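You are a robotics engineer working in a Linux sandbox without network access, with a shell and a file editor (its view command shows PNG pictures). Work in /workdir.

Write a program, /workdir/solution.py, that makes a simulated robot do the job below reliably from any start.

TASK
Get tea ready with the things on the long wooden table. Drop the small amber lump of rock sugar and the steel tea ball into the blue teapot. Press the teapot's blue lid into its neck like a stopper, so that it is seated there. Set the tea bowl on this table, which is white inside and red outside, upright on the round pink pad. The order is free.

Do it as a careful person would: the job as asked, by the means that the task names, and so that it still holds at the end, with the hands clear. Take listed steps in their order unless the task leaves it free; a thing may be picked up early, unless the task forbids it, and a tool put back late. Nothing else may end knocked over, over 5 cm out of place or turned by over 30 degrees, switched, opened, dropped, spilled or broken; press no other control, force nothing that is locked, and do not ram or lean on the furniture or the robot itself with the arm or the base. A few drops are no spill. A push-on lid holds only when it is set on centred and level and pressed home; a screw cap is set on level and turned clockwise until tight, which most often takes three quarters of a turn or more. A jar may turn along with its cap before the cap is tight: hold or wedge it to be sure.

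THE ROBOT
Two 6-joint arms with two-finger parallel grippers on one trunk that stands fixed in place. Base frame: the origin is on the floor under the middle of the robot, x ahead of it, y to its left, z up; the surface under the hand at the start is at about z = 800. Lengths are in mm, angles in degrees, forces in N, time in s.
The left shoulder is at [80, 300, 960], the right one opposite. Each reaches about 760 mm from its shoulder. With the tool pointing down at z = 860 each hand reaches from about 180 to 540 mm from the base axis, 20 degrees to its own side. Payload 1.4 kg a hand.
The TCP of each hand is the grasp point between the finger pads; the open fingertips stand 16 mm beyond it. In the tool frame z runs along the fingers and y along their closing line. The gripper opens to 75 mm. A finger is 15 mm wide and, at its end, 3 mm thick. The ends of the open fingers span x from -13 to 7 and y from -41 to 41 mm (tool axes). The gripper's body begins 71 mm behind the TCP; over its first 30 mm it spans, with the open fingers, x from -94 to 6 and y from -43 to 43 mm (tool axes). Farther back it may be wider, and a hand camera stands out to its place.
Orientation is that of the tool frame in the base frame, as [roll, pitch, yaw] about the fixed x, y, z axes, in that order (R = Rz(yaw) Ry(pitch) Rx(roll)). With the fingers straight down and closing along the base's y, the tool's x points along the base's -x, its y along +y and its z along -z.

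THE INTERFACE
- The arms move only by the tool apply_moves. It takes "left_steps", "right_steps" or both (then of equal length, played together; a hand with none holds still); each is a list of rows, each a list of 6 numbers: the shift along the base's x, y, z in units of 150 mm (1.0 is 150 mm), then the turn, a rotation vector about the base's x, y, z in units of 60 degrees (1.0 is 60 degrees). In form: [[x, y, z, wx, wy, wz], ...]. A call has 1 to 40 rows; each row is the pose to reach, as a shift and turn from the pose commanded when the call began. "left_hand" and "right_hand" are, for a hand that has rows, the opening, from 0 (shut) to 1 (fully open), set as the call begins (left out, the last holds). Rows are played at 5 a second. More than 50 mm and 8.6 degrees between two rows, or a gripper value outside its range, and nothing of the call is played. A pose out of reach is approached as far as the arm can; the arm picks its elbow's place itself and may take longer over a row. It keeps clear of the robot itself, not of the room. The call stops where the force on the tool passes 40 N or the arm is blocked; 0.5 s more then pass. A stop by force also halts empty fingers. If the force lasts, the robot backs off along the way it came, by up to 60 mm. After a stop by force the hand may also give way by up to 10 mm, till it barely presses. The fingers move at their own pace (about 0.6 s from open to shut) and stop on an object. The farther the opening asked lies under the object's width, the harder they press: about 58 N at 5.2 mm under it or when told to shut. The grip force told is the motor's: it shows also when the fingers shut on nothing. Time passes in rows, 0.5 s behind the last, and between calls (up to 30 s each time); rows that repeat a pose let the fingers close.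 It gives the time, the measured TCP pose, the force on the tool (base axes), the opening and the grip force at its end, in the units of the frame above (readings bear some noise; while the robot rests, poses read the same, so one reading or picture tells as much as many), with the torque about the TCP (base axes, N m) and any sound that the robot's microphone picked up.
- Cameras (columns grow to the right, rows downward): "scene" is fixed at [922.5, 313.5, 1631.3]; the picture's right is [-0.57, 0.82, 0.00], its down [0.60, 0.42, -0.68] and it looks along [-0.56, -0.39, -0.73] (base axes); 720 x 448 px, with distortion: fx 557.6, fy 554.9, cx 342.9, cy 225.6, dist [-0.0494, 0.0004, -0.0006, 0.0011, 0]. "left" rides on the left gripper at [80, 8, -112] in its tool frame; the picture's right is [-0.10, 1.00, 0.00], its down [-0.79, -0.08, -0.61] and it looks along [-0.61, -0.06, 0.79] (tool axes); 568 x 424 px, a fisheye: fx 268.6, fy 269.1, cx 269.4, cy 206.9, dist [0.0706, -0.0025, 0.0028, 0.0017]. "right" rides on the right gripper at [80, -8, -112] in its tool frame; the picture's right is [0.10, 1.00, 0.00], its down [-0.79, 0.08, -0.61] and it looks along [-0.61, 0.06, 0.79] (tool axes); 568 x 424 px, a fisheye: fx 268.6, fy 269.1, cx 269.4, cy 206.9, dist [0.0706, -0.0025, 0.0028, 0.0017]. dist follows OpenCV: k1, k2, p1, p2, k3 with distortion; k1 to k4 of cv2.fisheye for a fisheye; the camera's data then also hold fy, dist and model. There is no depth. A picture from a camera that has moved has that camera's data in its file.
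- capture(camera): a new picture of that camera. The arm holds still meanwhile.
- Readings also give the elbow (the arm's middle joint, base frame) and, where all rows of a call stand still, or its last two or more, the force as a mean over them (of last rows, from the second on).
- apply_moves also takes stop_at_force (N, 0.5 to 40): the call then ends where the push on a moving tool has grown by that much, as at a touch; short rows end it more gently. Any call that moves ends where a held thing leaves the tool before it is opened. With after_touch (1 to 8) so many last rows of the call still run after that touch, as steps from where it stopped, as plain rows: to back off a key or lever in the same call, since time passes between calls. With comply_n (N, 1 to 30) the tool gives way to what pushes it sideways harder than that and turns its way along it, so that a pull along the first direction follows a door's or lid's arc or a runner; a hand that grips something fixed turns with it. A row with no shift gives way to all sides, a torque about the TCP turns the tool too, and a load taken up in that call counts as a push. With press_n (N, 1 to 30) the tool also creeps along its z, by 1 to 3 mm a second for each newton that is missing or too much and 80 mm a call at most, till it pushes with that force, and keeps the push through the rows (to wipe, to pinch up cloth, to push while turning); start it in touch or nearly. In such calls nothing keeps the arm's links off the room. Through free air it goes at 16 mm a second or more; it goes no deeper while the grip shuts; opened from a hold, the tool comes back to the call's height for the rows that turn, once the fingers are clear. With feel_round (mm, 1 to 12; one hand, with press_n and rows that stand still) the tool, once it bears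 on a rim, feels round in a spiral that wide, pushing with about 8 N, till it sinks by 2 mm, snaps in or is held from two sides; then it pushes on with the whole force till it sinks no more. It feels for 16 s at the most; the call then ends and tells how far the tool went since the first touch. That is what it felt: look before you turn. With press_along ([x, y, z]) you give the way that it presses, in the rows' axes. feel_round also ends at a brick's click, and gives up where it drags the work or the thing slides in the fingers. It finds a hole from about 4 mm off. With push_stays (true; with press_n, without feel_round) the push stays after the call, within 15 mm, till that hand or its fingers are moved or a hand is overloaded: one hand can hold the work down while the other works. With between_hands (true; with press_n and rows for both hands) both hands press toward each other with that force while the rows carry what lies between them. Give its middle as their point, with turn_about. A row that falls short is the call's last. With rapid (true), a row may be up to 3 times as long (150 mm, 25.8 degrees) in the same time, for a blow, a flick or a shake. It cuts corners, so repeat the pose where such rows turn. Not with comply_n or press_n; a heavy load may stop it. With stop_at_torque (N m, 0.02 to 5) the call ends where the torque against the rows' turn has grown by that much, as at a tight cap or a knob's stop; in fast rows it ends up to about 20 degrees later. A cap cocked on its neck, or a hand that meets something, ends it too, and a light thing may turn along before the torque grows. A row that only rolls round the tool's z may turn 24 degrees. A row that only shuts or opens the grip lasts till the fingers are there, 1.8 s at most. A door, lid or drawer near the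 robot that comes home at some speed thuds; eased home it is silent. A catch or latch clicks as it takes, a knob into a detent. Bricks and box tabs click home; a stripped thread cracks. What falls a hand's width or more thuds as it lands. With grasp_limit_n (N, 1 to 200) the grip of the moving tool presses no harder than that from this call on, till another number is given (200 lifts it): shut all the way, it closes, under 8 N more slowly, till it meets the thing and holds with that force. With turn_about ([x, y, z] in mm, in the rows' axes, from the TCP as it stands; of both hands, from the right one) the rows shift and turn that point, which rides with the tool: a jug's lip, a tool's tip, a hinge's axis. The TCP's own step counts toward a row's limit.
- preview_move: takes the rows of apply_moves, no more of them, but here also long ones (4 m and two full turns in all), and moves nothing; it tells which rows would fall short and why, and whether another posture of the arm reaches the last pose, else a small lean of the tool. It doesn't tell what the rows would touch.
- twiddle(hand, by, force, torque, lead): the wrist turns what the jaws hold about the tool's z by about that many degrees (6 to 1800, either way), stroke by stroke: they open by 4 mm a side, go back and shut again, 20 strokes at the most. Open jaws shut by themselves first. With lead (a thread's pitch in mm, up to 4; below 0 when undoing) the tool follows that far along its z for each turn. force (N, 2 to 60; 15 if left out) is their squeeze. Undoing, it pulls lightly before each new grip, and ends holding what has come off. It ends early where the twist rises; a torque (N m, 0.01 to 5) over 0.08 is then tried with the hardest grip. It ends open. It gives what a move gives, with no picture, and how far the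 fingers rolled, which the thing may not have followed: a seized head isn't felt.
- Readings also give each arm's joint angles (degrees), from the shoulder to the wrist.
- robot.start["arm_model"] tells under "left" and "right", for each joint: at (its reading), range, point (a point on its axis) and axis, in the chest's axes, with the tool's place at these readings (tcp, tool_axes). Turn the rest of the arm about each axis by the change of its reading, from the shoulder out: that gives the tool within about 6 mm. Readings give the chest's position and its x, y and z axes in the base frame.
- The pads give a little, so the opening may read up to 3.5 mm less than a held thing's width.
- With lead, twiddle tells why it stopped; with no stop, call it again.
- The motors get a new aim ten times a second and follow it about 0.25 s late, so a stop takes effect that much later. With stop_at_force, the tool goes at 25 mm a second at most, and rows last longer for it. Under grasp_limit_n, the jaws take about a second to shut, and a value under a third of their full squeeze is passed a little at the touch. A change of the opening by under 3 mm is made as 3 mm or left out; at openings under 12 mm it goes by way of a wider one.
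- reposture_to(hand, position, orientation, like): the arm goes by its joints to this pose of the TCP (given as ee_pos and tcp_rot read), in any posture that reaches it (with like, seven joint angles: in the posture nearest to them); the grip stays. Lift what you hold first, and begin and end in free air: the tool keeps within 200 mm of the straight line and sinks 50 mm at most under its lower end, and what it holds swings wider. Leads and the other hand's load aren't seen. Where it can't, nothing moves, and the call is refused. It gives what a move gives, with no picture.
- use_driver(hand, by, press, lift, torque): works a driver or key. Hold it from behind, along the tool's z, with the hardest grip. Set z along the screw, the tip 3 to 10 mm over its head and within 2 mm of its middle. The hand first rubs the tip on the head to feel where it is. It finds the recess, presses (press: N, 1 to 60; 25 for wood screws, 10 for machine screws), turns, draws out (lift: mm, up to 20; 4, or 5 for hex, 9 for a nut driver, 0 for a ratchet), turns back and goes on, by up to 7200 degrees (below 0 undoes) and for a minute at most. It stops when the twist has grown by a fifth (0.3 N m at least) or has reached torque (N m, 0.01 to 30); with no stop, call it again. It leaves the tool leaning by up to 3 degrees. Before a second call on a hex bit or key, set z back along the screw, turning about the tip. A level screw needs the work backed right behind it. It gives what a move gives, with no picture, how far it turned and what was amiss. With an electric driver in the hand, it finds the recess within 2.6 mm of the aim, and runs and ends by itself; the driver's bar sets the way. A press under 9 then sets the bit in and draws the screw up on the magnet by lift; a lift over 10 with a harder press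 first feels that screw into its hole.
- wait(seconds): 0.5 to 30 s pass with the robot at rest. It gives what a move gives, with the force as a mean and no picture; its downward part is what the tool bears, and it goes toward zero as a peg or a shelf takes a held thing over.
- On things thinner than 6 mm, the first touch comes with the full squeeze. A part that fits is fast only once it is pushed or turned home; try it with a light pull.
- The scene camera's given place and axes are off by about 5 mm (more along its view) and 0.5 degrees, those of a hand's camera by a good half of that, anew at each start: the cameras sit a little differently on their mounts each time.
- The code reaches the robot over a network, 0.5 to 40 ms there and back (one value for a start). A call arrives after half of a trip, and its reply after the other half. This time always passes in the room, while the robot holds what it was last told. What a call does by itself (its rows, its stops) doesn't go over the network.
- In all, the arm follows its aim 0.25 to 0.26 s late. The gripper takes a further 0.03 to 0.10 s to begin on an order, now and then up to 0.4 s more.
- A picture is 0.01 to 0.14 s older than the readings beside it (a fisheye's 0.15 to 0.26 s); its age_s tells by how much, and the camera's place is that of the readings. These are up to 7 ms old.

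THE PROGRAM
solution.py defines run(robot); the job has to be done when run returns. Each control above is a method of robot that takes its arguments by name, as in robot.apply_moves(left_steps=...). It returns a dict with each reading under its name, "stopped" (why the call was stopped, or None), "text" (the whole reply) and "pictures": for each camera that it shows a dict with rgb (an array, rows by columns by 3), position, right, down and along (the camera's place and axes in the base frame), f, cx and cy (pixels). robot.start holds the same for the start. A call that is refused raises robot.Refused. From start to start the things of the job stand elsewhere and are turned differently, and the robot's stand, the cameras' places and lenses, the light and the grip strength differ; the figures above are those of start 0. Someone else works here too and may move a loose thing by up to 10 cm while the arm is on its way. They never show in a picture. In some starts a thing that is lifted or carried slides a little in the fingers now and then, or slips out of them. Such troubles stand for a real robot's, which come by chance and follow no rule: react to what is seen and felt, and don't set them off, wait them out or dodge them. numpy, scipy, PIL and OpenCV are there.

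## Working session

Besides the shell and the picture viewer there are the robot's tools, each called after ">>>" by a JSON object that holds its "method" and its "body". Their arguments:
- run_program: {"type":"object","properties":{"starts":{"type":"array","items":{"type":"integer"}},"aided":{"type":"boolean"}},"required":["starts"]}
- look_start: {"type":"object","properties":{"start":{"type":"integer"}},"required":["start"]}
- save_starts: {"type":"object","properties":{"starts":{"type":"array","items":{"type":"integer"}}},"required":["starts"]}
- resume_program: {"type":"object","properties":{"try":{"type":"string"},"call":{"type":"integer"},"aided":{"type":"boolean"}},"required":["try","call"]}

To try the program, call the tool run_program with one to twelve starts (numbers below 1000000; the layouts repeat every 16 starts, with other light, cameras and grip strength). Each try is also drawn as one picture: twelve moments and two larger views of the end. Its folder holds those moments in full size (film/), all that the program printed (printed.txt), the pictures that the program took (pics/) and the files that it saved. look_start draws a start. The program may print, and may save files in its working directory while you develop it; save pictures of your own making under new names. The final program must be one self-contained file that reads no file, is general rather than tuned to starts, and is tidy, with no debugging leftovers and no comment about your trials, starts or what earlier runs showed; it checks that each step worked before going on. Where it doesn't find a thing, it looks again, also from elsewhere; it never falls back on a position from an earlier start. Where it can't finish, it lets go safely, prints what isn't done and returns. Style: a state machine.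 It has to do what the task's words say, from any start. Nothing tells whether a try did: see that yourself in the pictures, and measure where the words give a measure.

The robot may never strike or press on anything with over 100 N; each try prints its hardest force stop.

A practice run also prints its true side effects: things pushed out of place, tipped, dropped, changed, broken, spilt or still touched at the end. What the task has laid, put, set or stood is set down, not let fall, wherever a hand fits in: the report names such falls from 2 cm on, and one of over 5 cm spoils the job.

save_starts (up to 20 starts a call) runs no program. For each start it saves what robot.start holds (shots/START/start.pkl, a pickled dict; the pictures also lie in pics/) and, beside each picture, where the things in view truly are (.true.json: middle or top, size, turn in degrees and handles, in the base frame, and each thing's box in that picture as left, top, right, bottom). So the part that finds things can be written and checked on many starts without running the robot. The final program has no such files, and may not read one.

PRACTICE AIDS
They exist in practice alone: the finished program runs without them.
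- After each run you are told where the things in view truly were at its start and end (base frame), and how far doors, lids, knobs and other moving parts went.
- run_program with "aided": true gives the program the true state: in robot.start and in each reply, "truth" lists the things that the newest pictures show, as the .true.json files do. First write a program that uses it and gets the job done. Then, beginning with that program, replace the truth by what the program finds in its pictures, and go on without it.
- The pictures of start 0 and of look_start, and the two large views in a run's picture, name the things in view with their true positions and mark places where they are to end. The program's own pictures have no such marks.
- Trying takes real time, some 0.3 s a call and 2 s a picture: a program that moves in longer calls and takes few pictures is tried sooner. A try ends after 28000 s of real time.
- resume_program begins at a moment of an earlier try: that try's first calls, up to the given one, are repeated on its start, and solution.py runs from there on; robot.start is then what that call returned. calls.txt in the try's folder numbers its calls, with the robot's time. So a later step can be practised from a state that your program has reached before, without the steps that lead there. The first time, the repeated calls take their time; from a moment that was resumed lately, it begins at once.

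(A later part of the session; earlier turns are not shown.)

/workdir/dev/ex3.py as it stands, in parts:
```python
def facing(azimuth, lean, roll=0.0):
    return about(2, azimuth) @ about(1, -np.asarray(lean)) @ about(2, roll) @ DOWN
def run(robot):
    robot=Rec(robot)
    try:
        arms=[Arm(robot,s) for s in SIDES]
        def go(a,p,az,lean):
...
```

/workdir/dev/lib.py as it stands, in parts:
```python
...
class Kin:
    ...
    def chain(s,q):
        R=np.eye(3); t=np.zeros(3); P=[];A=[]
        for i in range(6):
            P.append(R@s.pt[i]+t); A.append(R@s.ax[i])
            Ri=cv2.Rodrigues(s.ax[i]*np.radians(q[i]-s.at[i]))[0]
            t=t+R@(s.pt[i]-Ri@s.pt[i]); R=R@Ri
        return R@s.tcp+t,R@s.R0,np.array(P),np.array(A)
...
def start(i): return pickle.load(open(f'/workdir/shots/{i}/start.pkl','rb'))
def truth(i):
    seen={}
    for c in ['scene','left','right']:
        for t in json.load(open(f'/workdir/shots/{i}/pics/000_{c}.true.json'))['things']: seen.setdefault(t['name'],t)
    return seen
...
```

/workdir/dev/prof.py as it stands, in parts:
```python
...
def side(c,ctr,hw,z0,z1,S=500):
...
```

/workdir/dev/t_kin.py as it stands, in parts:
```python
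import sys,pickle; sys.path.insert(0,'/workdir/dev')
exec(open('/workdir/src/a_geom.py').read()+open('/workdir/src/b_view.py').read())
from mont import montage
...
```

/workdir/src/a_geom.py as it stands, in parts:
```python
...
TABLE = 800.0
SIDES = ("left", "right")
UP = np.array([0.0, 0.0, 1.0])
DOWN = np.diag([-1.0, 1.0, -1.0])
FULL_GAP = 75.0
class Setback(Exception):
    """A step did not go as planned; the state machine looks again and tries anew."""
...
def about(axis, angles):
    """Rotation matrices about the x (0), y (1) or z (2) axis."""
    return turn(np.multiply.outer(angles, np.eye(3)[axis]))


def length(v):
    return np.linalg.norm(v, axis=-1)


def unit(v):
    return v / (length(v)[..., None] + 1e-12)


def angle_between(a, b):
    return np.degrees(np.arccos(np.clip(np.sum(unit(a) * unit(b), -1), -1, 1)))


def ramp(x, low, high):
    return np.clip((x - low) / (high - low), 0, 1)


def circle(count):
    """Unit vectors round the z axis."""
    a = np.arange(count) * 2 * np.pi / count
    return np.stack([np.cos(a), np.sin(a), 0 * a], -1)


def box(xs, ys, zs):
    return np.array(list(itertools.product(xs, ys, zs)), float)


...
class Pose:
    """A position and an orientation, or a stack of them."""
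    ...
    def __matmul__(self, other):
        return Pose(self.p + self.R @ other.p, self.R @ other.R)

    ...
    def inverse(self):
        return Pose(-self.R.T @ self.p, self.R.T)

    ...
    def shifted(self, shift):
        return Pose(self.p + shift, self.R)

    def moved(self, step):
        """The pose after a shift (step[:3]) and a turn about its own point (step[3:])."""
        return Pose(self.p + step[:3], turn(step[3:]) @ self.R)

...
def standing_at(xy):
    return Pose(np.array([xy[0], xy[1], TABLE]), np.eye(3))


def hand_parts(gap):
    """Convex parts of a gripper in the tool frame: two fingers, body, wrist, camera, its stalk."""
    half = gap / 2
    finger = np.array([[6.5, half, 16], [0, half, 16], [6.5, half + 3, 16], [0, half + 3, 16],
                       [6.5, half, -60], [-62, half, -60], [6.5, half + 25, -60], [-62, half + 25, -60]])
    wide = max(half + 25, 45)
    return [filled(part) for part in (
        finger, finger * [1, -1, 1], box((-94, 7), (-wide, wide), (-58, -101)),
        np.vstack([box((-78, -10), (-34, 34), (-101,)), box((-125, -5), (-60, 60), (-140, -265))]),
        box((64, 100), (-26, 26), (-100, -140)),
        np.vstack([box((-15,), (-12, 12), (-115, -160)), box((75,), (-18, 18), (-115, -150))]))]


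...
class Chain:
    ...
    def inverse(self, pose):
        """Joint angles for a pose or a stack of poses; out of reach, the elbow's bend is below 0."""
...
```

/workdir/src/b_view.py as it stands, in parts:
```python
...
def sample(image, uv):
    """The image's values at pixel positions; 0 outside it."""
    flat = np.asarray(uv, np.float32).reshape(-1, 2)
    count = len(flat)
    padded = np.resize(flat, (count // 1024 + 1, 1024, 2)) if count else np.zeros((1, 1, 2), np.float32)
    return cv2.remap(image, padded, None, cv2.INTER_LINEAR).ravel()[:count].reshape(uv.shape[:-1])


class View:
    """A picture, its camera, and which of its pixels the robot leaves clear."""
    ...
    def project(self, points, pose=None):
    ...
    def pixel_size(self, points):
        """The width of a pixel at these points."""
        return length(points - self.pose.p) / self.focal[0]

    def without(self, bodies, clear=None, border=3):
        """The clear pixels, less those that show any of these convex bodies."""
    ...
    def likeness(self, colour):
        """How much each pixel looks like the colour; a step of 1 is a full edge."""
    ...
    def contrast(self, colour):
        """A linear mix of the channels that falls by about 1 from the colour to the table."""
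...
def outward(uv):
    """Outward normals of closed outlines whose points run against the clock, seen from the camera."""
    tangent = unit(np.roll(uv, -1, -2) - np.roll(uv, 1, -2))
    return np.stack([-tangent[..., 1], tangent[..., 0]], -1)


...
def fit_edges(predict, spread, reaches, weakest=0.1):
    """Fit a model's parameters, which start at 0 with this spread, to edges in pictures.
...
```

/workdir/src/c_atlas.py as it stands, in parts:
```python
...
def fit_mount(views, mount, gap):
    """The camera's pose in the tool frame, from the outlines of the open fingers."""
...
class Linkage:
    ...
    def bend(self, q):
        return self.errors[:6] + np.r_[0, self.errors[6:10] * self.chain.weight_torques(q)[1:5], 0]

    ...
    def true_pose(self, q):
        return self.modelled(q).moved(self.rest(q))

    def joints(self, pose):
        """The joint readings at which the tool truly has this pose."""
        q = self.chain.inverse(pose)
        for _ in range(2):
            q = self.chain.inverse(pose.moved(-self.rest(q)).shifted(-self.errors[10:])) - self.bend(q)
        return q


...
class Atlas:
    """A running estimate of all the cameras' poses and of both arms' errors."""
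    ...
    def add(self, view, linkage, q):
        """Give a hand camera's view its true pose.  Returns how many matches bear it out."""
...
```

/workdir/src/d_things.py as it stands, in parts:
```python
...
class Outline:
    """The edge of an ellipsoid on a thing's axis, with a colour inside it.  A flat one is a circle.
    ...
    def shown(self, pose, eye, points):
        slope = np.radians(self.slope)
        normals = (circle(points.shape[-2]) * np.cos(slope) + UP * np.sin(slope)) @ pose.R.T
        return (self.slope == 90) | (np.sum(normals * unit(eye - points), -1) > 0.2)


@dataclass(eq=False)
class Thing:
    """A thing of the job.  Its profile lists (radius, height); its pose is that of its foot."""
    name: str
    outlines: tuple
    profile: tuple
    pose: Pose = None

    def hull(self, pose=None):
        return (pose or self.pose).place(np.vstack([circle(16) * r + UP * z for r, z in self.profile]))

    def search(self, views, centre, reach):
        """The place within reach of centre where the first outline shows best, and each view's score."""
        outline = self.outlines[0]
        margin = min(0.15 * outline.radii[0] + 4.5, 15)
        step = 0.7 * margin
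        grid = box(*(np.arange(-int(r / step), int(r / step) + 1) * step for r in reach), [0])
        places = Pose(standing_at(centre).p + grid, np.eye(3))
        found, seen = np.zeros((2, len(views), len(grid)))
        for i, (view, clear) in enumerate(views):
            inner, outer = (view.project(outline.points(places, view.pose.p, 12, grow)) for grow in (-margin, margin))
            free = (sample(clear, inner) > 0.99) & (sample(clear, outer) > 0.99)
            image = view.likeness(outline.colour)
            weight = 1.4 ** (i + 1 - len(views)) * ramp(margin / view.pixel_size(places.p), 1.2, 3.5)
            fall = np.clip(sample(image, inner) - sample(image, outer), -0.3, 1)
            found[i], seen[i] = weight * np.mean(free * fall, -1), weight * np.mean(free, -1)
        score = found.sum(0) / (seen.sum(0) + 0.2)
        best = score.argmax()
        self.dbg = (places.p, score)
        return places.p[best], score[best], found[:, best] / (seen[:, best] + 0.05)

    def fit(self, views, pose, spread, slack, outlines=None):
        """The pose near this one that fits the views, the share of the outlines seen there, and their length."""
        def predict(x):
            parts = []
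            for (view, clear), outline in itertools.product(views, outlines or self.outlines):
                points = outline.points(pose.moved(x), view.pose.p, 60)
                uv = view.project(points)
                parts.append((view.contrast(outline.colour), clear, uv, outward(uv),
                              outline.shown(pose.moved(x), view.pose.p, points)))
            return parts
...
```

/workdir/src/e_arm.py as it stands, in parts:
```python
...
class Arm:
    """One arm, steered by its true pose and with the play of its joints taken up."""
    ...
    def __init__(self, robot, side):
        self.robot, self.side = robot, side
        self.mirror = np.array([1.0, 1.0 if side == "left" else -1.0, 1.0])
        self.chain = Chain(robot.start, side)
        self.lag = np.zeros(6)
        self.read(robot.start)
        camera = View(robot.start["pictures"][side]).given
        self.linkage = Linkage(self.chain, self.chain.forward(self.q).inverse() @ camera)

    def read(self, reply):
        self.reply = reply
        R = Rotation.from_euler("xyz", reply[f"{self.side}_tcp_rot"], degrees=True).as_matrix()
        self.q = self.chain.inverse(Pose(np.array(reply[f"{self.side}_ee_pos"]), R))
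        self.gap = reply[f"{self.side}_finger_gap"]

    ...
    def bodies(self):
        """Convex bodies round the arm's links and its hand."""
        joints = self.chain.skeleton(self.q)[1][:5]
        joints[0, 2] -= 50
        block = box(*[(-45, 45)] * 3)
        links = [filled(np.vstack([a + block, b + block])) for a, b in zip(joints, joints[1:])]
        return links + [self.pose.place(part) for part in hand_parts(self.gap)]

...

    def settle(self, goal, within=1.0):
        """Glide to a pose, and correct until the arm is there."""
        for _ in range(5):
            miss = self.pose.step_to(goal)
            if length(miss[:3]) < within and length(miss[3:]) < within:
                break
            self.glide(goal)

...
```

```bash
cd /workdir
python3 - <<'EOF'
p='/workdir/src/a_geom.py'; s=open(p).read()
s=s.replace('''def hand_parts(gap):''','''def facing(azimuth, lean, roll=0.0):
    """The tool's orientation with the fingers leaning from straight down toward an azimuth."""
    return about(2, azimuth) @ about(1, -lean) @ about(2, roll) @ DOWN


def hand_parts(gap):''')
s=s.replace('''        return Pose(self.p + self.R @ other.p, self.R @ other.R)''','''        return Pose(self.p + (self.R @ other.p[..., None])[..., 0], self.R @ other.R)''')
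s=s.replace('''    def moved(self, step):''','''    def backed(self, distance):
        """The pose drawn back along its own z."""
        return self.shifted(-distance * self.R[..., 2])

    def moved(self, step):''')
open(p,'w').write(s)

p='/workdir/src/d_things.py'; s=open(p).read()
i=s.index('@dataclass(eq=False)')
s=s[:i]+'''@dataclass(eq=False)
class Thing:
    """A thing of the job.  Its profile lists (radius, height); its pose is that of its foot."""
    name: str
    outlines: tuple
    profile: tuple
    least_score: float
    width: float = 0.0
    pose: Pose = None

    def hull(self, pose=None):
        return (pose or self.pose).place(np.vstack([circle(16) * r + UP * z for r, z in self.profile]))

    def tubes(self):
        """Upright tubes that enclose it: x, y, inner and outer radius, top."""
        x, y, z = self.pose.p
        return [(x, y, -1, radius, z + height) for radius, height in self.profile[1:]]

    def search(self, views, centre, reach):
        """The place within reach of centre where the first outline shows best, and each view's score.

        views lists (view, clear pixels); later ones count more, as the thing may have been moved.
        """
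        outline = self.outlines[0]
        margin = min(0.15 * outline.radii[0] + 4.5, 15)
        step = 0.7 * margin
        grid = box(*(np.arange(-int(r / step), int(r / step) + 1) * step for r in reach), [0])
        places = Pose(standing_at(centre).p + grid, np.eye(3))
        found, seen = np.zeros((2, len(views), len(grid)))
        for i, (view, clear) in enumerate(views):
            inner, outer = (view.project(outline.points(places, view.pose.p, 12, grow)) for grow in (-margin, margin))
            free = (sample(clear, inner) > 0.99) & (sample(clear, outer) > 0.99)
            image = view.likeness(outline.colour)
            weight = 1.4 ** (i + 1 - len(views)) * ramp(margin / view.pixel_size(places.p), 1.2, 3.5)
            fall = np.clip(sample(image, inner) - sample(image, outer), -0.3, 1)
            found[i], seen[i] = weight * np.mean(free * fall, -1), weight * np.mean(free, -1)
        score = found.sum(0) / (seen.sum(0) + 0.2)
        best = score.argmax()
        return places.p[best], score[best], found[:, best] / (seen[:, best] + 0.05)

    def fit(self, views, pose, spread, slack):
        """The pose near this one that fits the views, the share of the outlines seen there, and their length."""
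        def predict(x):
            parts = []
            for (view, clear), outline in itertools.product(views, self.outlines):
                points = outline.points(pose.moved(x), view.pose.p, 60)
                uv = view.project(points)
                parts.append((view.contrast(outline.colour), clear, uv, outward(uv),
                              outline.shown(pose.moved(x), view.pose.p, points)))
            return parts

        reach = max(slack / min(view.pixel_size(pose.p) for view, _ in views), 3)
        x, share, count = fit_edges(predict, np.maximum(spread, 1e-3), np.round(np.geomspace(reach, 2, 5)))
        return pose.moved(x), share, count / 60

    def refine(self, views, place):
        """Its pose, standing near this place."""
        return self.fit(views, Pose(place, np.eye(3)), [6, 6, 1, 0, 0, 0], 10)[0]


class Lump(Thing):
    """A longish thing; the x axis of its pose runs along it."""

    def refine(self, views, place):
        fits = [self.fit(views, Pose(place, about(2, yaw)), [6, 6, 1, 0, 0, 30], 6) for yaw in (0, 45, 90, 135)]
        return max(fits, key=lambda fit: fit[1])[0]


class Teapot(Thing):
    """The teapot; the x axis of its pose runs through spout and handle."""

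    MOUTH, RIM = 34.0, 116.0

    def tubes(self):
        wings = self.pose.place(box((-108, -92, -76, 76, 92, 108), [0], [self.RIM]))
        return ([(x, y, self.MOUTH, radius + 4, top) for x, y, _, radius, top in super().tubes()]
                + [(x, y, -1, 17, top) for x, y, top in wings])

    def refine(self, views, place):
        pose = super().refine(views, place)
        if self.pose is not None and length(pose.p - self.pose.p) < 12:
            return Pose(pose.p, self.pose.R)
        turns = Pose(pose.p, about(2, np.arange(0, 180, 4)))
        probes = turns.place(box((-110, -100, -90, -80, 80, 90, 100, 110), [0], (50, 65, 80, 95)))
        blue = 0
        for view, clear in views:
            beside = view.without([self.hull(pose)], clear) * view.likeness("blue")
            blue = blue + sample(beside, view.project(probes)).sum(-1)
        return Pose(pose.p, turns.R[np.argmax(blue)])


def tea_things():
    """The things, the large ones first."""
    return (Thing("pad", (Outline("pink", (160, 160, 3), 13),), ((167, 0), (167, 15)), 0.35),
            Teapot("teapot", (Outline("blue", (65, 65, 62), 56), Outline("blue", (47.8, 47.8, 0.1), 100, slope=30),
                              Outline("unblue", (34.6, 34.6, 0.1), 115.7)),
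                   ((48, 0), (67, 35), (67, 78), (54, 100), (40, 117)), 0.28),
            Thing("tea bowl", (Outline("white", (57, 57, 0.5), 52),), ((28, 0), (47, 25), (58, 53)), 0.45, 4),
            Thing("lid", (Outline("blue", (41, 41, 3.5), 12.5),),
                  ((34, 0), (42, 9), (42, 17), (20, 25), (11, 54)), 0.45, 20),
            Lump("sugar", (Outline("amber", (13.5, 9.2, 7.8), 8),), ((14, 0), (14, 16)), 0.3, 19),
            Thing("tea ball", (Outline("steel", (22, 22, 12.5), 20.5),),
                  ((12, 0), (23, 20), (20, 36), (10, 64)), 0.32, 42))


'''
open(p,'w').write(s)

p='/workdir/src/e_arm.py'; s=open(p).read()
s=s.replace('''        self.lag = np.zeros(6)
        self.read(robot.start)
''','''        self.lag = np.zeros(6)
        self.load, self.held = None, None
        self.read(robot.start)
''')
s=s.replace('''    def settle(self, goal, within=1.0):''','''    def settle(self, goal, within=1.5):''')
open(p,'w').write(s)
EOF
cat > src/f_world.py <<'EOF'
# ---------------------------------------------------------------------------------------------
# What is known of the table
# ---------------------------------------------------------------------------------------------

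class World:
    """The arms, the cameras and the things."""

    MIDDLE, EXTENT = (570.0, 0.0), (325.0, 580.0)

    def __init__(self, robot):
        self.robot = robot
        self.arms = [Arm(robot, side) for side in SIDES]
        self.things = tea_things()
        self.pad, self.pot, self.bowl, self.lid, self.sugar, self.ball = self.things
        self.atlas = None

    def capture(self, camera):
        return View(self.robot.capture(camera=camera)["pictures"][camera])

    def register(self, view, arm, q, gap):
        """Mask the gripper and its load in a hand camera's view, and find the view's true pose."""
        view.pose = arm.linkage.mount
        view.past_hand = view.without(hand_parts(gap)[:4])
        view.clear = view.without([arm.load.hull(arm.held)] if arm.load else [], view.past_hand, border=6)
        self.atlas.add(view, arm.linkage, q)
        return view

    def look(self, arm):
        return self.register(self.capture(arm.side), arm, arm.q, arm.gap)

    def overview(self):
        view = self.capture("scene")
        view.pose = self.atlas.scene.pose if self.atlas else view.given
        view.clear = view.without([body for arm in self.arms for body in arm.bodies()])
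        return view

    def calibrate(self, scene, shots):
        """Set up the atlas from an overview and from (view, arm, joint angles) with open fingers."""
        for arm in self.arms:
            views = [view for view, owner, _ in shots if owner is arm]
            arm.linkage.mount = fit_mount(views, arm.linkage.mount, FULL_GAP)
        self.atlas = Atlas(scene, [arm.linkage for arm in self.arms])
        return [self.register(view, arm, q, FULL_GAP) for view, arm, q in shots]

    def standing(self, but=()):
        return [thing for thing in self.things if thing.pose is not None and thing not in but]

    def masked(self, views, *but):
        """Each view with the pixels that neither the robot nor other things take up."""
        hulls = [thing.hull() for thing in self.standing((self.pad, *but))]
        return [(view, view.without(hulls)) for view in views]

    def locate(self, thing, views, reach=None):
        """Find a thing, within reach of where it was or anywhere on the table.  True if it was found."""
        views = self.masked(views, thing, self.lid if thing is self.pot else None)
        place, score, each = thing.search(views, *((thing.pose.p, (reach, reach)) if reach else (self.MIDDLE, self.EXTENT)))
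        if score < thing.least_score:
            return False
        thing.pose = thing.refine([view for view, own in zip(views, each) if own > 0.6 * score], place)
        return True

    def measure_load(self, arm, view, spread):
        """Find how the load lies in the hand.  True if it shows there."""
        pose, share, extent = arm.load.fit([(view, view.past_hand)], arm.pose @ arm.held, spread, 8)
        if share < 0.4 or extent < 0.25:
            return False
        arm.held = arm.pose.inverse() @ pose
        return True

    def clearance(self, arm, poses, gap, but=(), held=None):
        """How far the hand, and its load, stay from table, robot and things at each of these poses."""
        parts = hand_parts(gap)
        points = poses.place(np.vstack(parts + ([held] if held is not None else [])))
        room = np.hypot(np.maximum(points[..., 0] - 150, 0), np.maximum(points[..., 2] - 910, 0)).min(-1)
        room = np.minimum(room, points[:, 2 * len(parts[0]):, 2].min(-1) - TABLE)
        for x, y, inner, outer, top in (tube for thing in self.standing(but) for tube in thing.tubes()):
            radial = np.hypot(points[..., 0] - x, points[..., 1] - y)
            aside = np.maximum(np.maximum(radial - outer, inner - radial), 0)
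            room = np.minimum(room, np.hypot(aside, np.maximum(points[..., 2] - top, 0)).min(-1))
        return room


EOF
cat > src/g_plan.py <<'EOF'
# ---------------------------------------------------------------------------------------------
# Choosing poses and routes
# ---------------------------------------------------------------------------------------------

LEANS = np.arange(-16.0, 57.0, 6.0)
BOWL_WALL = 28.0


def holding(point, at, lean, roll=0.0):
    """The tool's pose that has this point at the place 'at' of the tool frame."""
    R = facing(0.0, lean, roll)
    return Pose(np.array(point, float) - R @ np.array(at, float), R)


def grasps(world, thing):
    """Poses of the tool in a thing's frame for taking it, each with its cost."""
    if thing is world.bowl:
        return [(holding((-56, 0, 52), (-4, 0, -7), BOWL_WALL, roll), 0.0) for roll in (-90, 90)]
    if thing is world.lid:
        return [(holding((0, 0, 44), (-2.5, 0, 3), lean), (lean / 25) ** 2) for lean in LEANS]
    if thing is world.ball:
        return [(holding((0, 0, 21), (-2, 0, 2), lean), (lean / 30) ** 2) for lean in LEANS]
    return [(holding((0, 0, 8), (1, 0, 10), lean), (lean / 25) ** 2) for lean in LEANS]


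def best_turn(world, arm, foot, grasp, gap, but=(), held=None, rise=35.0, prefer=None):
    """Turn a grasp about the upright through foot for the best reach and clearance.

    The arm must also reach the pose drawn back for a look and raised by rise.  Returns (cost, pose).
    """
    poses = Pose(foot, about(2, np.arange(-180.0, 180.0, 5.0))) @ grasp
    q = arm.linkage.rough_joints(poses)
    slack = np.min([arm.chain.slack(q)] + [arm.chain.slack(arm.linkage.rough_joints(other))
                                           for other in (poses.backed(80), poses.shifted(rise * UP))], 0)
    fit = np.flatnonzero(slack > 2.5)
    if not len(fit):
        return np.inf, None
    poses, slack, q = poses[fit], slack[fit], q[fit]
    room = np.minimum(world.clearance(arm, poses, gap, but, held),
                      world.clearance(arm, poses.backed(40), gap, but) + 5)
    cost = ((6 / slack) ** 2 + (8 / np.maximum(room, 0.1)) ** 2 + (q[:, 4] / 40) ** 2 + (q[:, 5] / 110) ** 2
            + (prefer(poses) if prefer else 0))
    cost[room < 3.5] = np.inf
    return cost.min(), poses[cost.argmin()]


def plan_drop(world, arm, thing, held):
    """The pose from which a held thing drops into the teapot by the shortest way.  Returns (cost, pose)."""
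    centre = held.place([0, 0, thing.outlines[0].height])
    options = []
    for lean, height in itertools.product(LEANS[LEANS > -8], (-8, 2, 12, 24)):
        grasp = holding((0, 0, Teapot.RIM + height), centre, lean)
        cost, pose = best_turn(world, arm, world.pot.pose.p, grasp, thing.width + 12, (thing,), thing.hull(held))
        options.append((cost + (lean / 40) ** 2 + ((height + 8) / 14) ** 2, pose))
    return min(options, key=lambda option: option[0])


def lid_seat(world):
    return world.pot.pose.p + UP * (Teapot.RIM - 9)


def plan_seat(world, arm, held):
    """The pose at which the held lid sits in the teapot's neck.  Returns (cost, pose)."""
    return best_turn(world, arm, lid_seat(world), held.inverse(), 46, (world.lid,))


def plan_set_down(world, arm, held):
    """The pose at which the held bowl stands as near the pad's middle as can be.  Returns (cost, pose)."""
    middle = world.pad.pose.p + UP * world.pad.profile[-1][1]
    inward = unit((arm.chain.root - middle) * [1, 1, 0])
    options = []
    for short in (0, 15, 30, 45, 60, 80):
        cost, pose = best_turn(world, arm, middle + short * inward, held.inverse(), 36, (world.bowl, world.pad))
        options.append((cost + (short / 25) ** 2, pose))
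    return min(options, key=lambda option: option[0])


def plan_pick(world, thing, arms):
    """The arm and the pose for taking a thing so that it can also be brought to its place."""
    def across(poses):
        off = angle_between(poses.R[..., 1], thing.pose.R[:, 1]) % 180
        off = np.minimum(off, 180 - off)
        return np.minimum((off / 10) ** 2, 3 + ((90 - off) / 8) ** 2)

    options = []
    for arm in arms:
        drop = None
        for grasp, cost in grasps(world, thing):
            pick, pose = best_turn(world, arm, thing.pose.p, grasp, opening(thing), (thing,),
                                   prefer=across if thing is world.sugar else None)
            if pose is None:
                continue
            if thing is world.bowl:
                place = plan_set_down(world, arm, grasp.inverse())[0]
            elif thing is world.lid:
                place = plan_seat(world, arm, grasp.inverse())[0]
            else:
                place = drop = drop or plan_drop(world, arm, thing, grasp.inverse())[0]
            options.append((cost + pick + place, arm, pose))
    cost, arm, pose = min(options, key=lambda option: option[0], default=(np.inf, None, None))
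    if cost == np.inf:
        raise Setback(f"no hand can take the {thing.name} and bring it to its place")
    return arm, pose


def opening(thing):
    return min(thing.width + 28, FULL_GAP)


def route(world, arm, goal):
    """Joint angles that lead to a pose, with the arm raised at the shoulder as far as things demand."""
    end = arm.linkage.joints(goal)
    load = arm.load.hull(arm.held) if arm.load else None
    raised = np.array([0, -1, 0, 0, 0, 0])
    best = (-np.inf, None)
    for first, last in sorted(itertools.product((0, 4, 9, 15, 24), repeat=2), key=sum):
        corners = [arm.q, arm.q + first * raised, end + last * raised, end]
        path = np.vstack([np.linspace(a, b, int(np.abs(b - a).max() / 2) + 1, endpoint=False)
                          for a, b in zip(corners, corners[1:])] + [end])
        poses = [arm.linkage.true_pose(q) for q in path]
        poses = Pose(np.array([pose.p for pose in poses]), np.array([pose.R for pose in poses]))
        room = world.clearance(arm, poses, max(arm.gap, 1), (arm.load,), load)
        needed = np.minimum(25, np.minimum(room[0] + 0.2 * length(poses.p - poses.p[0]),
                                           room[-1] + 0.2 * length(poses.p - poses.p[-1])) - 2)
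        best = max(best, ((room - needed).min(), path), key=lambda option: option[0])
        if best[0] >= 0:
            break
    if best[0] < -12:
        raise Setback(f"no free way for the {arm.side} hand")
    return best[1]


EOF
python3 - <<'EOF'
p='/workdir/src/c_atlas.py'; s=open(p).read()
s=s.replace('''    def joints(self, pose):
''','''    def rough_joints(self, poses):
        """About the joint readings for each of a stack of poses."""
        q = self.chain.inverse(poses)
        return q - self.bend(q[np.argmax(self.chain.slack(q))])

    def joints(self, pose):
''')
open(p,'w').write(s)
EOF
cat > dev/t_plan.py <<'EOF'
exec(open('/workdir/dev/base.py').read())
NAMES=['quilted pot pad','teapot','tea bowl','teapot lid','rock sugar lump','filled tea ball']
class Fake:
    def __init__(s,st): s.start=st
def desc(arm,pose):
    q=arm.chain.inverse(pose); return 'lean %2.0f yaw %3.0f roll %4.0f slack %2.0f'%(angle_between(pose.R[:,2],-UP),q[4],q[5],arm.chain.slack(q))
for i in map(int,sys.argv[1:]):
    w=World(Fake(start(i))); T=truth(i)
    for k in range(i+16,76,16): T={**truth(k),**T}
    for th,n in zip(w.things,NAMES): th.pose=Pose(standing_at(T[n]['centre']).p,about(2,T[n].get('yaw',0)))
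    for th in (w.ball,w.sugar,w.lid,w.bowl):
        t0=time.time()
        try: arm,pose=plan_pick(w,th,w.arms)
        except Setback as e: print(i,e); continue
        held=pose.inverse()@th.pose
        c,p2=plan_set_down(w,arm,held) if th is w.bowl else plan_seat(w,arm,held) if th is w.lid else plan_drop(w,arm,th,held)
        end=(p2@held).place([0,0,th.outlines[0].height if th in (w.ball,w.sugar) else 0])
        print(i,'%-8s'%th.name,arm.side[0],desc(arm,pose),'room %3.0f'%w.clearance(arm,pose[None],opening(th),(th,))[0],'| cost %.1f'%c,desc(arm,p2),(end-(w.pad if th is w.bowl else w.pot).pose.p).round(0),'off %.0f'%angle_between(pose.R[:,1],th.pose.R[:,1]) if th is w.sugar else '','%.1fs'%(time.time()-t0),flush=True)
        if th is w.lid: th.pose=Pose(lid_seat(w),np.eye(3))
        elif th is not w.bowl: th.pose=None
EOF
python3 dev/t_plan.py 0 1 2 3 4 5 6 7 8 9 10 11 12 13 14 15
```

```text
0 tea ball l lean  8 yaw   0 roll    1 slack 35 room  14 | cost 6.8 lean 26 yaw   0 roll    0 slack 18 [  0.   0. 140.]  2.7s
0 sugar    l lean 10 yaw  10 roll  -98 slack 20 room  15 | cost 1.5 lean 26 yaw   0 roll    0 slack 19 [  0.   0. 118.] off 177 2.1s
0 lid      l lean 38 yaw   0 roll    0 slack 16 room  62 | cost 0.2 lean 38 yaw   1 roll    1 slack 26 [  0.   0. 107.]  0.5s
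0 tea bowl r lean 28 yaw -15 roll   59 slack 37 room  45 | cost 3.4 lean 28 yaw   5 roll   99 slack  9 [-29.  -8.  15.]  0.2s
1 tea ball r lean 38 yaw  -1 roll   -2 slack 14 room  39 | cost 5.7 lean 14 yaw  -1 roll   -2 slack 19 [  0.  -0. 118.]  2.2s
1 sugar    l lean 14 yaw  -0 roll   -1 slack 15 room  73 | cost 2.6 lean 44 yaw  -1 roll   -1 slack 17 [  0.   0. 118.] off 2 1.5s
1 lid      r lean 20 yaw  -1 roll   -4 slack 30 room  23 | cost 0.3 lean 20 yaw  -1 roll   -2 slack 21 [  0.   0. 107.]  0.4s
1 tea bowl r lean 28 yaw -14 roll   61 slack 33 room  34 | cost 3.4 lean 28 yaw   4 roll   98 slack  9 [-29.  -8.  15.]  0.2s
2 tea ball r lean  8 yaw  -0 roll   -1 slack 21 room  61 | cost 5.8 lean 14 yaw  -0 roll   -1 slack 19 [  0.   0. 118.]  3.0s
2 sugar    r lean 20 yaw  -7 roll  -20 slack 14 room  10 | cost 1.2 lean 14 yaw  -0 roll   -1 slack 19 [ -0.   0. 108.] off 3 2.8s
2 lid      r lean 20 yaw  -0 roll   -1 slack 13 room  94 | cost 0.3 lean 20 yaw  -1 roll   -2 slack 21 [  0.   0. 107.]  0.3s
2 tea bowl r lean 28 yaw -23 roll   39 slack 37 room  31 | cost 1.8 lean 28 yaw   3 roll   95 slack 10 [-15.  -2.  15.]  0.3s
3 tea ball l lean  2 yaw  -0 roll   -1 slack 22 room  65 | cost 6.1 lean 14 yaw   0 roll    2 slack 16 [ -0.   0. 118.]  2.0s
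3 sugar    l lean 10 yaw -10 roll  108 slack 10 room  10 | cost 1.2 lean 20 yaw   1 roll    2 slack 20 [  0.   0. 118.] off 174 1.6s
3 lid      r lean 26 yaw   1 roll    2 slack 37 room  91 | cost 0.9 lean 26 yaw  -0 roll   -0 slack 13 [  0.   0. 107.]  0.8s
3 tea bowl r lean 28 yaw -15 roll   59 slack 38 room  20 | cost 2.6 lean 28 yaw   1 roll   91 slack 12 [-27. -12.  15.]  0.3s
4 tea ball r lean  8 yaw  -0 roll   -2 slack 23 room  43 | cost 6.1 lean 14 yaw   0 roll    1 slack 16 [  0.   0. 118.]  2.2s
4 no hand can take the sugar and bring it to its place
4 lid      r lean 20 yaw   0 roll    0 slack 35 room  71 | cost 0.4 lean 20 yaw   1 roll    2 slack 18 [  0.   0. 107.]  0.5s
4 tea bowl r lean 28 yaw -21 roll   44 slack 35 room  76 | cost 7.4 lean 28 yaw   3 roll   95 slack 10 [-60.  -3.  15.]  0.3s
5 tea ball l lean  2 yaw  -0 roll   -1 slack 32 room  46 | cost 5.9 lean 14 yaw  -0 roll   -2 slack 18 [  0.   0. 118.]  3.4s
5 sugar    l lean  4 yaw   4 roll  -81 slack 26 room  34 | cost 1.2 lean 20 yaw  -1 roll   -2 slack 22 [  0.   0. 118.] off 178 3.4s
5 lid      r lean 26 yaw   1 roll    1 slack 38 room  92 | cost 0.3 lean 26 yaw   1 roll    1 slack 19 [  0.  -0. 107.]  0.5s
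5 tea bowl r lean 28 yaw -27 roll   13 slack 42 room  40 | cost 1.4 lean 28 yaw  -1 roll   88 slack 13 [-14.  -5.  15.]  0.3s
6 tea ball l lean  2 yaw   0 roll    3 slack 21 room  20 | cost 5.7 lean 14 yaw  -0 roll   -1 slack 26 [  0.   0. 118.]  2.5s
6 sugar    l lean 20 yaw  -0 roll   -0 slack 13 room  39 | cost 1.1 lean 14 yaw  -0 roll   -1 slack 26 [ -0.   0. 108.] off 90 1.7s
6 lid      l lean 38 yaw  -1 roll   -1 slack 12 room  62 | cost 0.2 lean 38 yaw  -0 roll   -0 slack 36 [  0.   0. 107.]  0.4s
6 tea bowl l lean 28 yaw  26 roll  -21 slack 37 room  20 | cost 1.7 lean 28 yaw  -3 roll  -95 slack 11 [-14.   6.  15.]  0.3s
7 tea ball l lean  2 yaw  -1 roll  -21 slack 34 room  27 | cost 5.7 lean 14 yaw  -0 roll   -1 slack 29 [  0.   0. 118.]  2.1s
7 sugar    l lean 38 yaw  30 roll   48 slack 37 room  11 | cost 1.0 lean 14 yaw  -0 roll   -1 slack 29 [ -0.   0. 108.] off 176 2.3s
7 lid      l lean 38 yaw  -1 roll   -1 slack 16 room  62 | cost 0.2 lean 38 yaw   1 roll    1 slack 39 [  0.   0. 107.]  0.6s
7 tea bowl l lean 28 yaw  27 roll  -15 slack 34 room  12 | cost 1.7 lean 28 yaw  -4 roll  -98 slack 11 [-14.   6.  15.]  0.3s
8 tea ball l lean  2 yaw  -2 roll  -51 slack 27 room  25 | cost 6.3 lean 14 yaw   0 roll    1 slack 15 [  0.   0. 118.]  3.4s
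8 sugar    l lean 14 yaw  12 roll   57 slack 14 room  60 | cost 1.2 lean 20 yaw   0 roll    1 slack 19 [  0.  -0. 118.] off 1 1.8s
8 lid      l lean 26 yaw  -6 roll  -11 slack 11 room  13 | cost 0.3 lean 26 yaw  -0 roll   -1 slack 22 [  0.   0. 107.]  0.7s
8 tea bowl l lean 28 yaw  24 roll  -33 slack 43 room  47 | cost 4.6 lean 28 yaw  -2 roll  -95 slack 11 [-43.  14.  15.]  0.2s
9 tea ball l lean  2 yaw   1 roll   48 slack 40 room  21 | cost 5.8 lean 14 yaw   1 roll    2 slack 22 [  0.   0. 118.]  3.7s
9 sugar    l lean  2 yaw  -1 roll  -41 slack 22 room  76 | cost 1.1 lean 14 yaw   1 roll    2 slack 22 [  0.   0. 108.] off 2 2.4s
9 lid      r lean 26 yaw  -1 roll   -1 slack 30 room  67 | cost 0.7 lean 26 yaw   1 roll    2 slack 13 [  0.   0. 107.]  0.9s
9 tea bowl l lean 28 yaw  27 roll  -17 slack 42 room  29 | cost 0.9 lean 28 yaw   2 roll  -87 slack 14 [ 0.  0. 15.]  0.3s
10 tea ball l lean  2 yaw   0 roll    1 slack 24 room  73 | cost 5.7 lean 14 yaw   0 roll    1 slack 24 [  0.   0. 118.]  3.4s
10 sugar    l lean 20 yaw   3 roll    9 slack 14 room  70 | cost 1.1 lean 14 yaw   0 roll    1 slack 24 [ -0.   0. 108.] off 90 2.0s
10 lid      l lean 38 yaw   1 roll    2 slack 12 room  62 | cost 0.2 lean 38 yaw   0 roll    0 slack 35 [  0.   0. 107.]  0.6s
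10 tea bowl r lean 28 yaw -23 roll   37 slack 34 room  43 | cost 2.6 lean 28 yaw  -0 roll   90 slack 12 [-27. -12.  15.]  0.4s
11 tea ball l lean  2 yaw  -1 roll  -42 slack 33 room  27 | cost 5.7 lean 14 yaw   0 roll    0 slack 24 [  0.   0. 118.]  3.2s
11 sugar    l lean  2 yaw  -2 roll  -59 slack 31 room  75 | cost 1.1 lean 14 yaw   0 roll    0 slack 24 [  0.   0. 108.] off 2 1.7s
11 lid      l lean 26 yaw  -2 roll   -5 slack 13 room  12 | cost 0.2 lean 26 yaw   0 roll    0 slack 29 [  0.   0. 107.]  0.5s
11 tea bowl r lean 28 yaw -21 roll   43 slack 37 room  27 | cost 2.5 lean 28 yaw   1 roll   91 slack 12 [-27. -12.  15.]  0.4s
12 tea ball l lean 10 yaw  10 roll  -80 slack 22 room  17 | cost 6.6 lean 20 yaw   0 roll    1 slack 17 [  0.   0. 140.]  1.9s
12 sugar    l lean 14 yaw  -5 roll  -20 slack 16 room  73 | cost 1.3 lean 20 yaw   0 roll    1 slack 18 [ -0.   0. 118.] off 2 1.8s
12 lid      l lean 20 yaw   0 roll    1 slack 26 room  53 | cost 0.5 lean 20 yaw  -0 roll   -1 slack 16 [  0.   0. 107.]  1.4s
12 tea bowl l lean 28 yaw  20 roll  -48 slack 37 room  71 | cost 7.6 lean 28 yaw  -4 roll  -97 slack 10 [-60.   5.  15.]  0.3s
13 tea ball r lean  2 yaw  -1 roll  -16 slack 25 room  27 | cost 6.0 lean 14 yaw  -0 roll   -2 slack 17 [  0.   0. 118.]  3.0s
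13 sugar    l lean 14 yaw -12 roll  -61 slack 12 room  15 | cost 2.6 lean 44 yaw   0 roll    0 slack 17 [  0.   0. 118.] off 180 1.7s
13 lid      r lean 20 yaw   1 roll    1 slack 24 room  98 | cost 0.4 lean 20 yaw   1 roll    2 slack 19 [  0.   0. 107.]  0.4s
13 tea bowl r lean 28 yaw -28 roll   11 slack 44 room  46 | cost 3.4 lean 28 yaw   5 roll  100 slack  9 [-29.  -8.  15.]  0.3s
14 tea ball l lean  2 yaw   0 roll    3 slack 38 room  22 | cost 6.6 lean 20 yaw   1 roll    2 slack 17 [ -0.  -0. 140.]  2.7s
14 sugar    l lean 32 yaw -20 roll  -35 slack 13 room  33 | cost 1.3 lean 20 yaw   1 roll    2 slack 18 [  0.   0. 118.] off 179 1.6s
14 lid      r lean 38 yaw  -2 roll   -2 slack 40 room  62 | cost 0.5 lean 38 yaw  -1 roll   -1 slack 15 [  0.   0. 107.]  0.5s
14 tea bowl l lean 28 yaw  22 roll  -41 slack 42 room  35 | cost 4.7 lean 28 yaw  -1 roll  -92 slack 11 [-43.  14.  15.]  0.2s
15 tea ball l lean  2 yaw  -0 roll   -1 slack 23 room  65 | cost 5.7 lean 14 yaw  -0 roll   -1 slack 26 [  0.   0. 118.]  2.2s
15 sugar    l lean  2 yaw   1 roll   28 slack 37 room  37 | cost 1.1 lean 14 yaw  -0 roll   -1 slack 26 [  0.   0. 108.] off 1 2.1s
15 lid      l lean 32 yaw  -2 roll   -4 slack 14 room  48 | cost 0.2 lean 32 yaw  -1 roll   -1 slack 33 [  0.   0. 107.]  0.6s
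15 tea bowl l lean 28 yaw  28 roll   -7 slack 41 room  27 | cost 1.7 lean 28 yaw  -3 roll  -96 slack 11 [-14.   6.  15.]  0.3s
```

```bash
cd /workdir; cat > /tmp/t.py <<'EOF'
import sys; sys.argv=['x']
exec(open('/workdir/dev/t_plan.py').read())
w=World(Fake(start(4))); T=truth(4)
for th,n in zip(w.things,NAMES): th.pose=Pose(standing_at(T[n]['centre']).p,about(2,T[n].get('yaw',0)))
w.ball.pose=None
print(w.arms[0].chain.links,w.arms[0].chain.tcp,w.arms[0].chain.offset)
for arm in w.arms:
  for g,c in grasps(w,w.sugar)[6:]:
    P=Pose(w.sugar.pose.p,about(2,np.arange(-180,180,5.)))@g; q=arm.chain.inverse(P); s=arm.chain.slack(q); k=s.argmax()
    print(arm.side,desc(arm,P[k]),q[k].round(),arm.chain.slack(arm.chain.inverse(P[k].shifted(35*UP))).round(),w.clearance(arm,P[k][None],47,(w.sugar,)))
  print(plan_drop(w,arm,w.sugar,g.inverse())[0])
EOF
python3 /tmp/t.py
```

```text
(np.float64(264.0356225966488), np.float64(252.29318262687954), np.float64(73.98155093640663)) [ 44.     0.04 166.33] 20.000249998437518
left lean 20 yaw   0 roll    1 slack -45 [-24.  81. -67. 147.   0.   1.] -55.0 [69.85]
left lean 26 yaw   1 roll    1 slack -21 [-24.  81. -44. 117.   1.   1.] -25.0 [63.47]
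left lean 32 yaw   1 roll    1 slack -12 [-24.  81. -22.  89.   1.   1.] -14.0 [48.82]
left lean 38 yaw   1 roll    1 slack -4 [-24.  82.  -2.  62.   1.   1.] -6.0 [33.73]
left lean 44 yaw   1 roll    1 slack 10 [-24.  67.  34.  36.   1.   1.] 9.0 [18.36]
left lean 50 yaw   1 roll    1 slack 16 [-24.  61.  48.  21.   1.   1.] 15.0 [2.87]
left lean 56 yaw   1 roll    1 slack 20 [-24.  58.  59.   7.   1.   1.] 20.0 [-12.56]
inf
right lean 20 yaw  -0 roll   -1 slack -74 [ 29.  81. -97. 176.  -0.  -1.] -83.0 [69.85]
right lean 26 yaw  -0 roll   -1 slack -43 [ 29.  81. -72. 145.  -0.  -1.] -53.0 [63.47]
right lean 32 yaw  -0 roll   -1 slack -23 [ 29.  82. -49. 115.  -0.  -1.] -25.0 [48.82]
right lean 38 yaw  -0 roll   -1 slack -14 [ 29.  82. -27.  87.  -0.  -1.] -16.0 [33.73]
right lean 44 yaw  -0 roll   -0 slack -6 [29. 84. -8. 60. -0. -0.] -8.0 [18.36]
right lean 50 yaw  -1 roll   -0 slack  7 [29. 73. 26. 32. -1. -0.] 5.0 [2.87]
right lean 56 yaw  -1 roll   -0 slack 13 [29. 67. 42. 16. -1. -0.] 13.0 [-12.56]
1.2152278278669164
```

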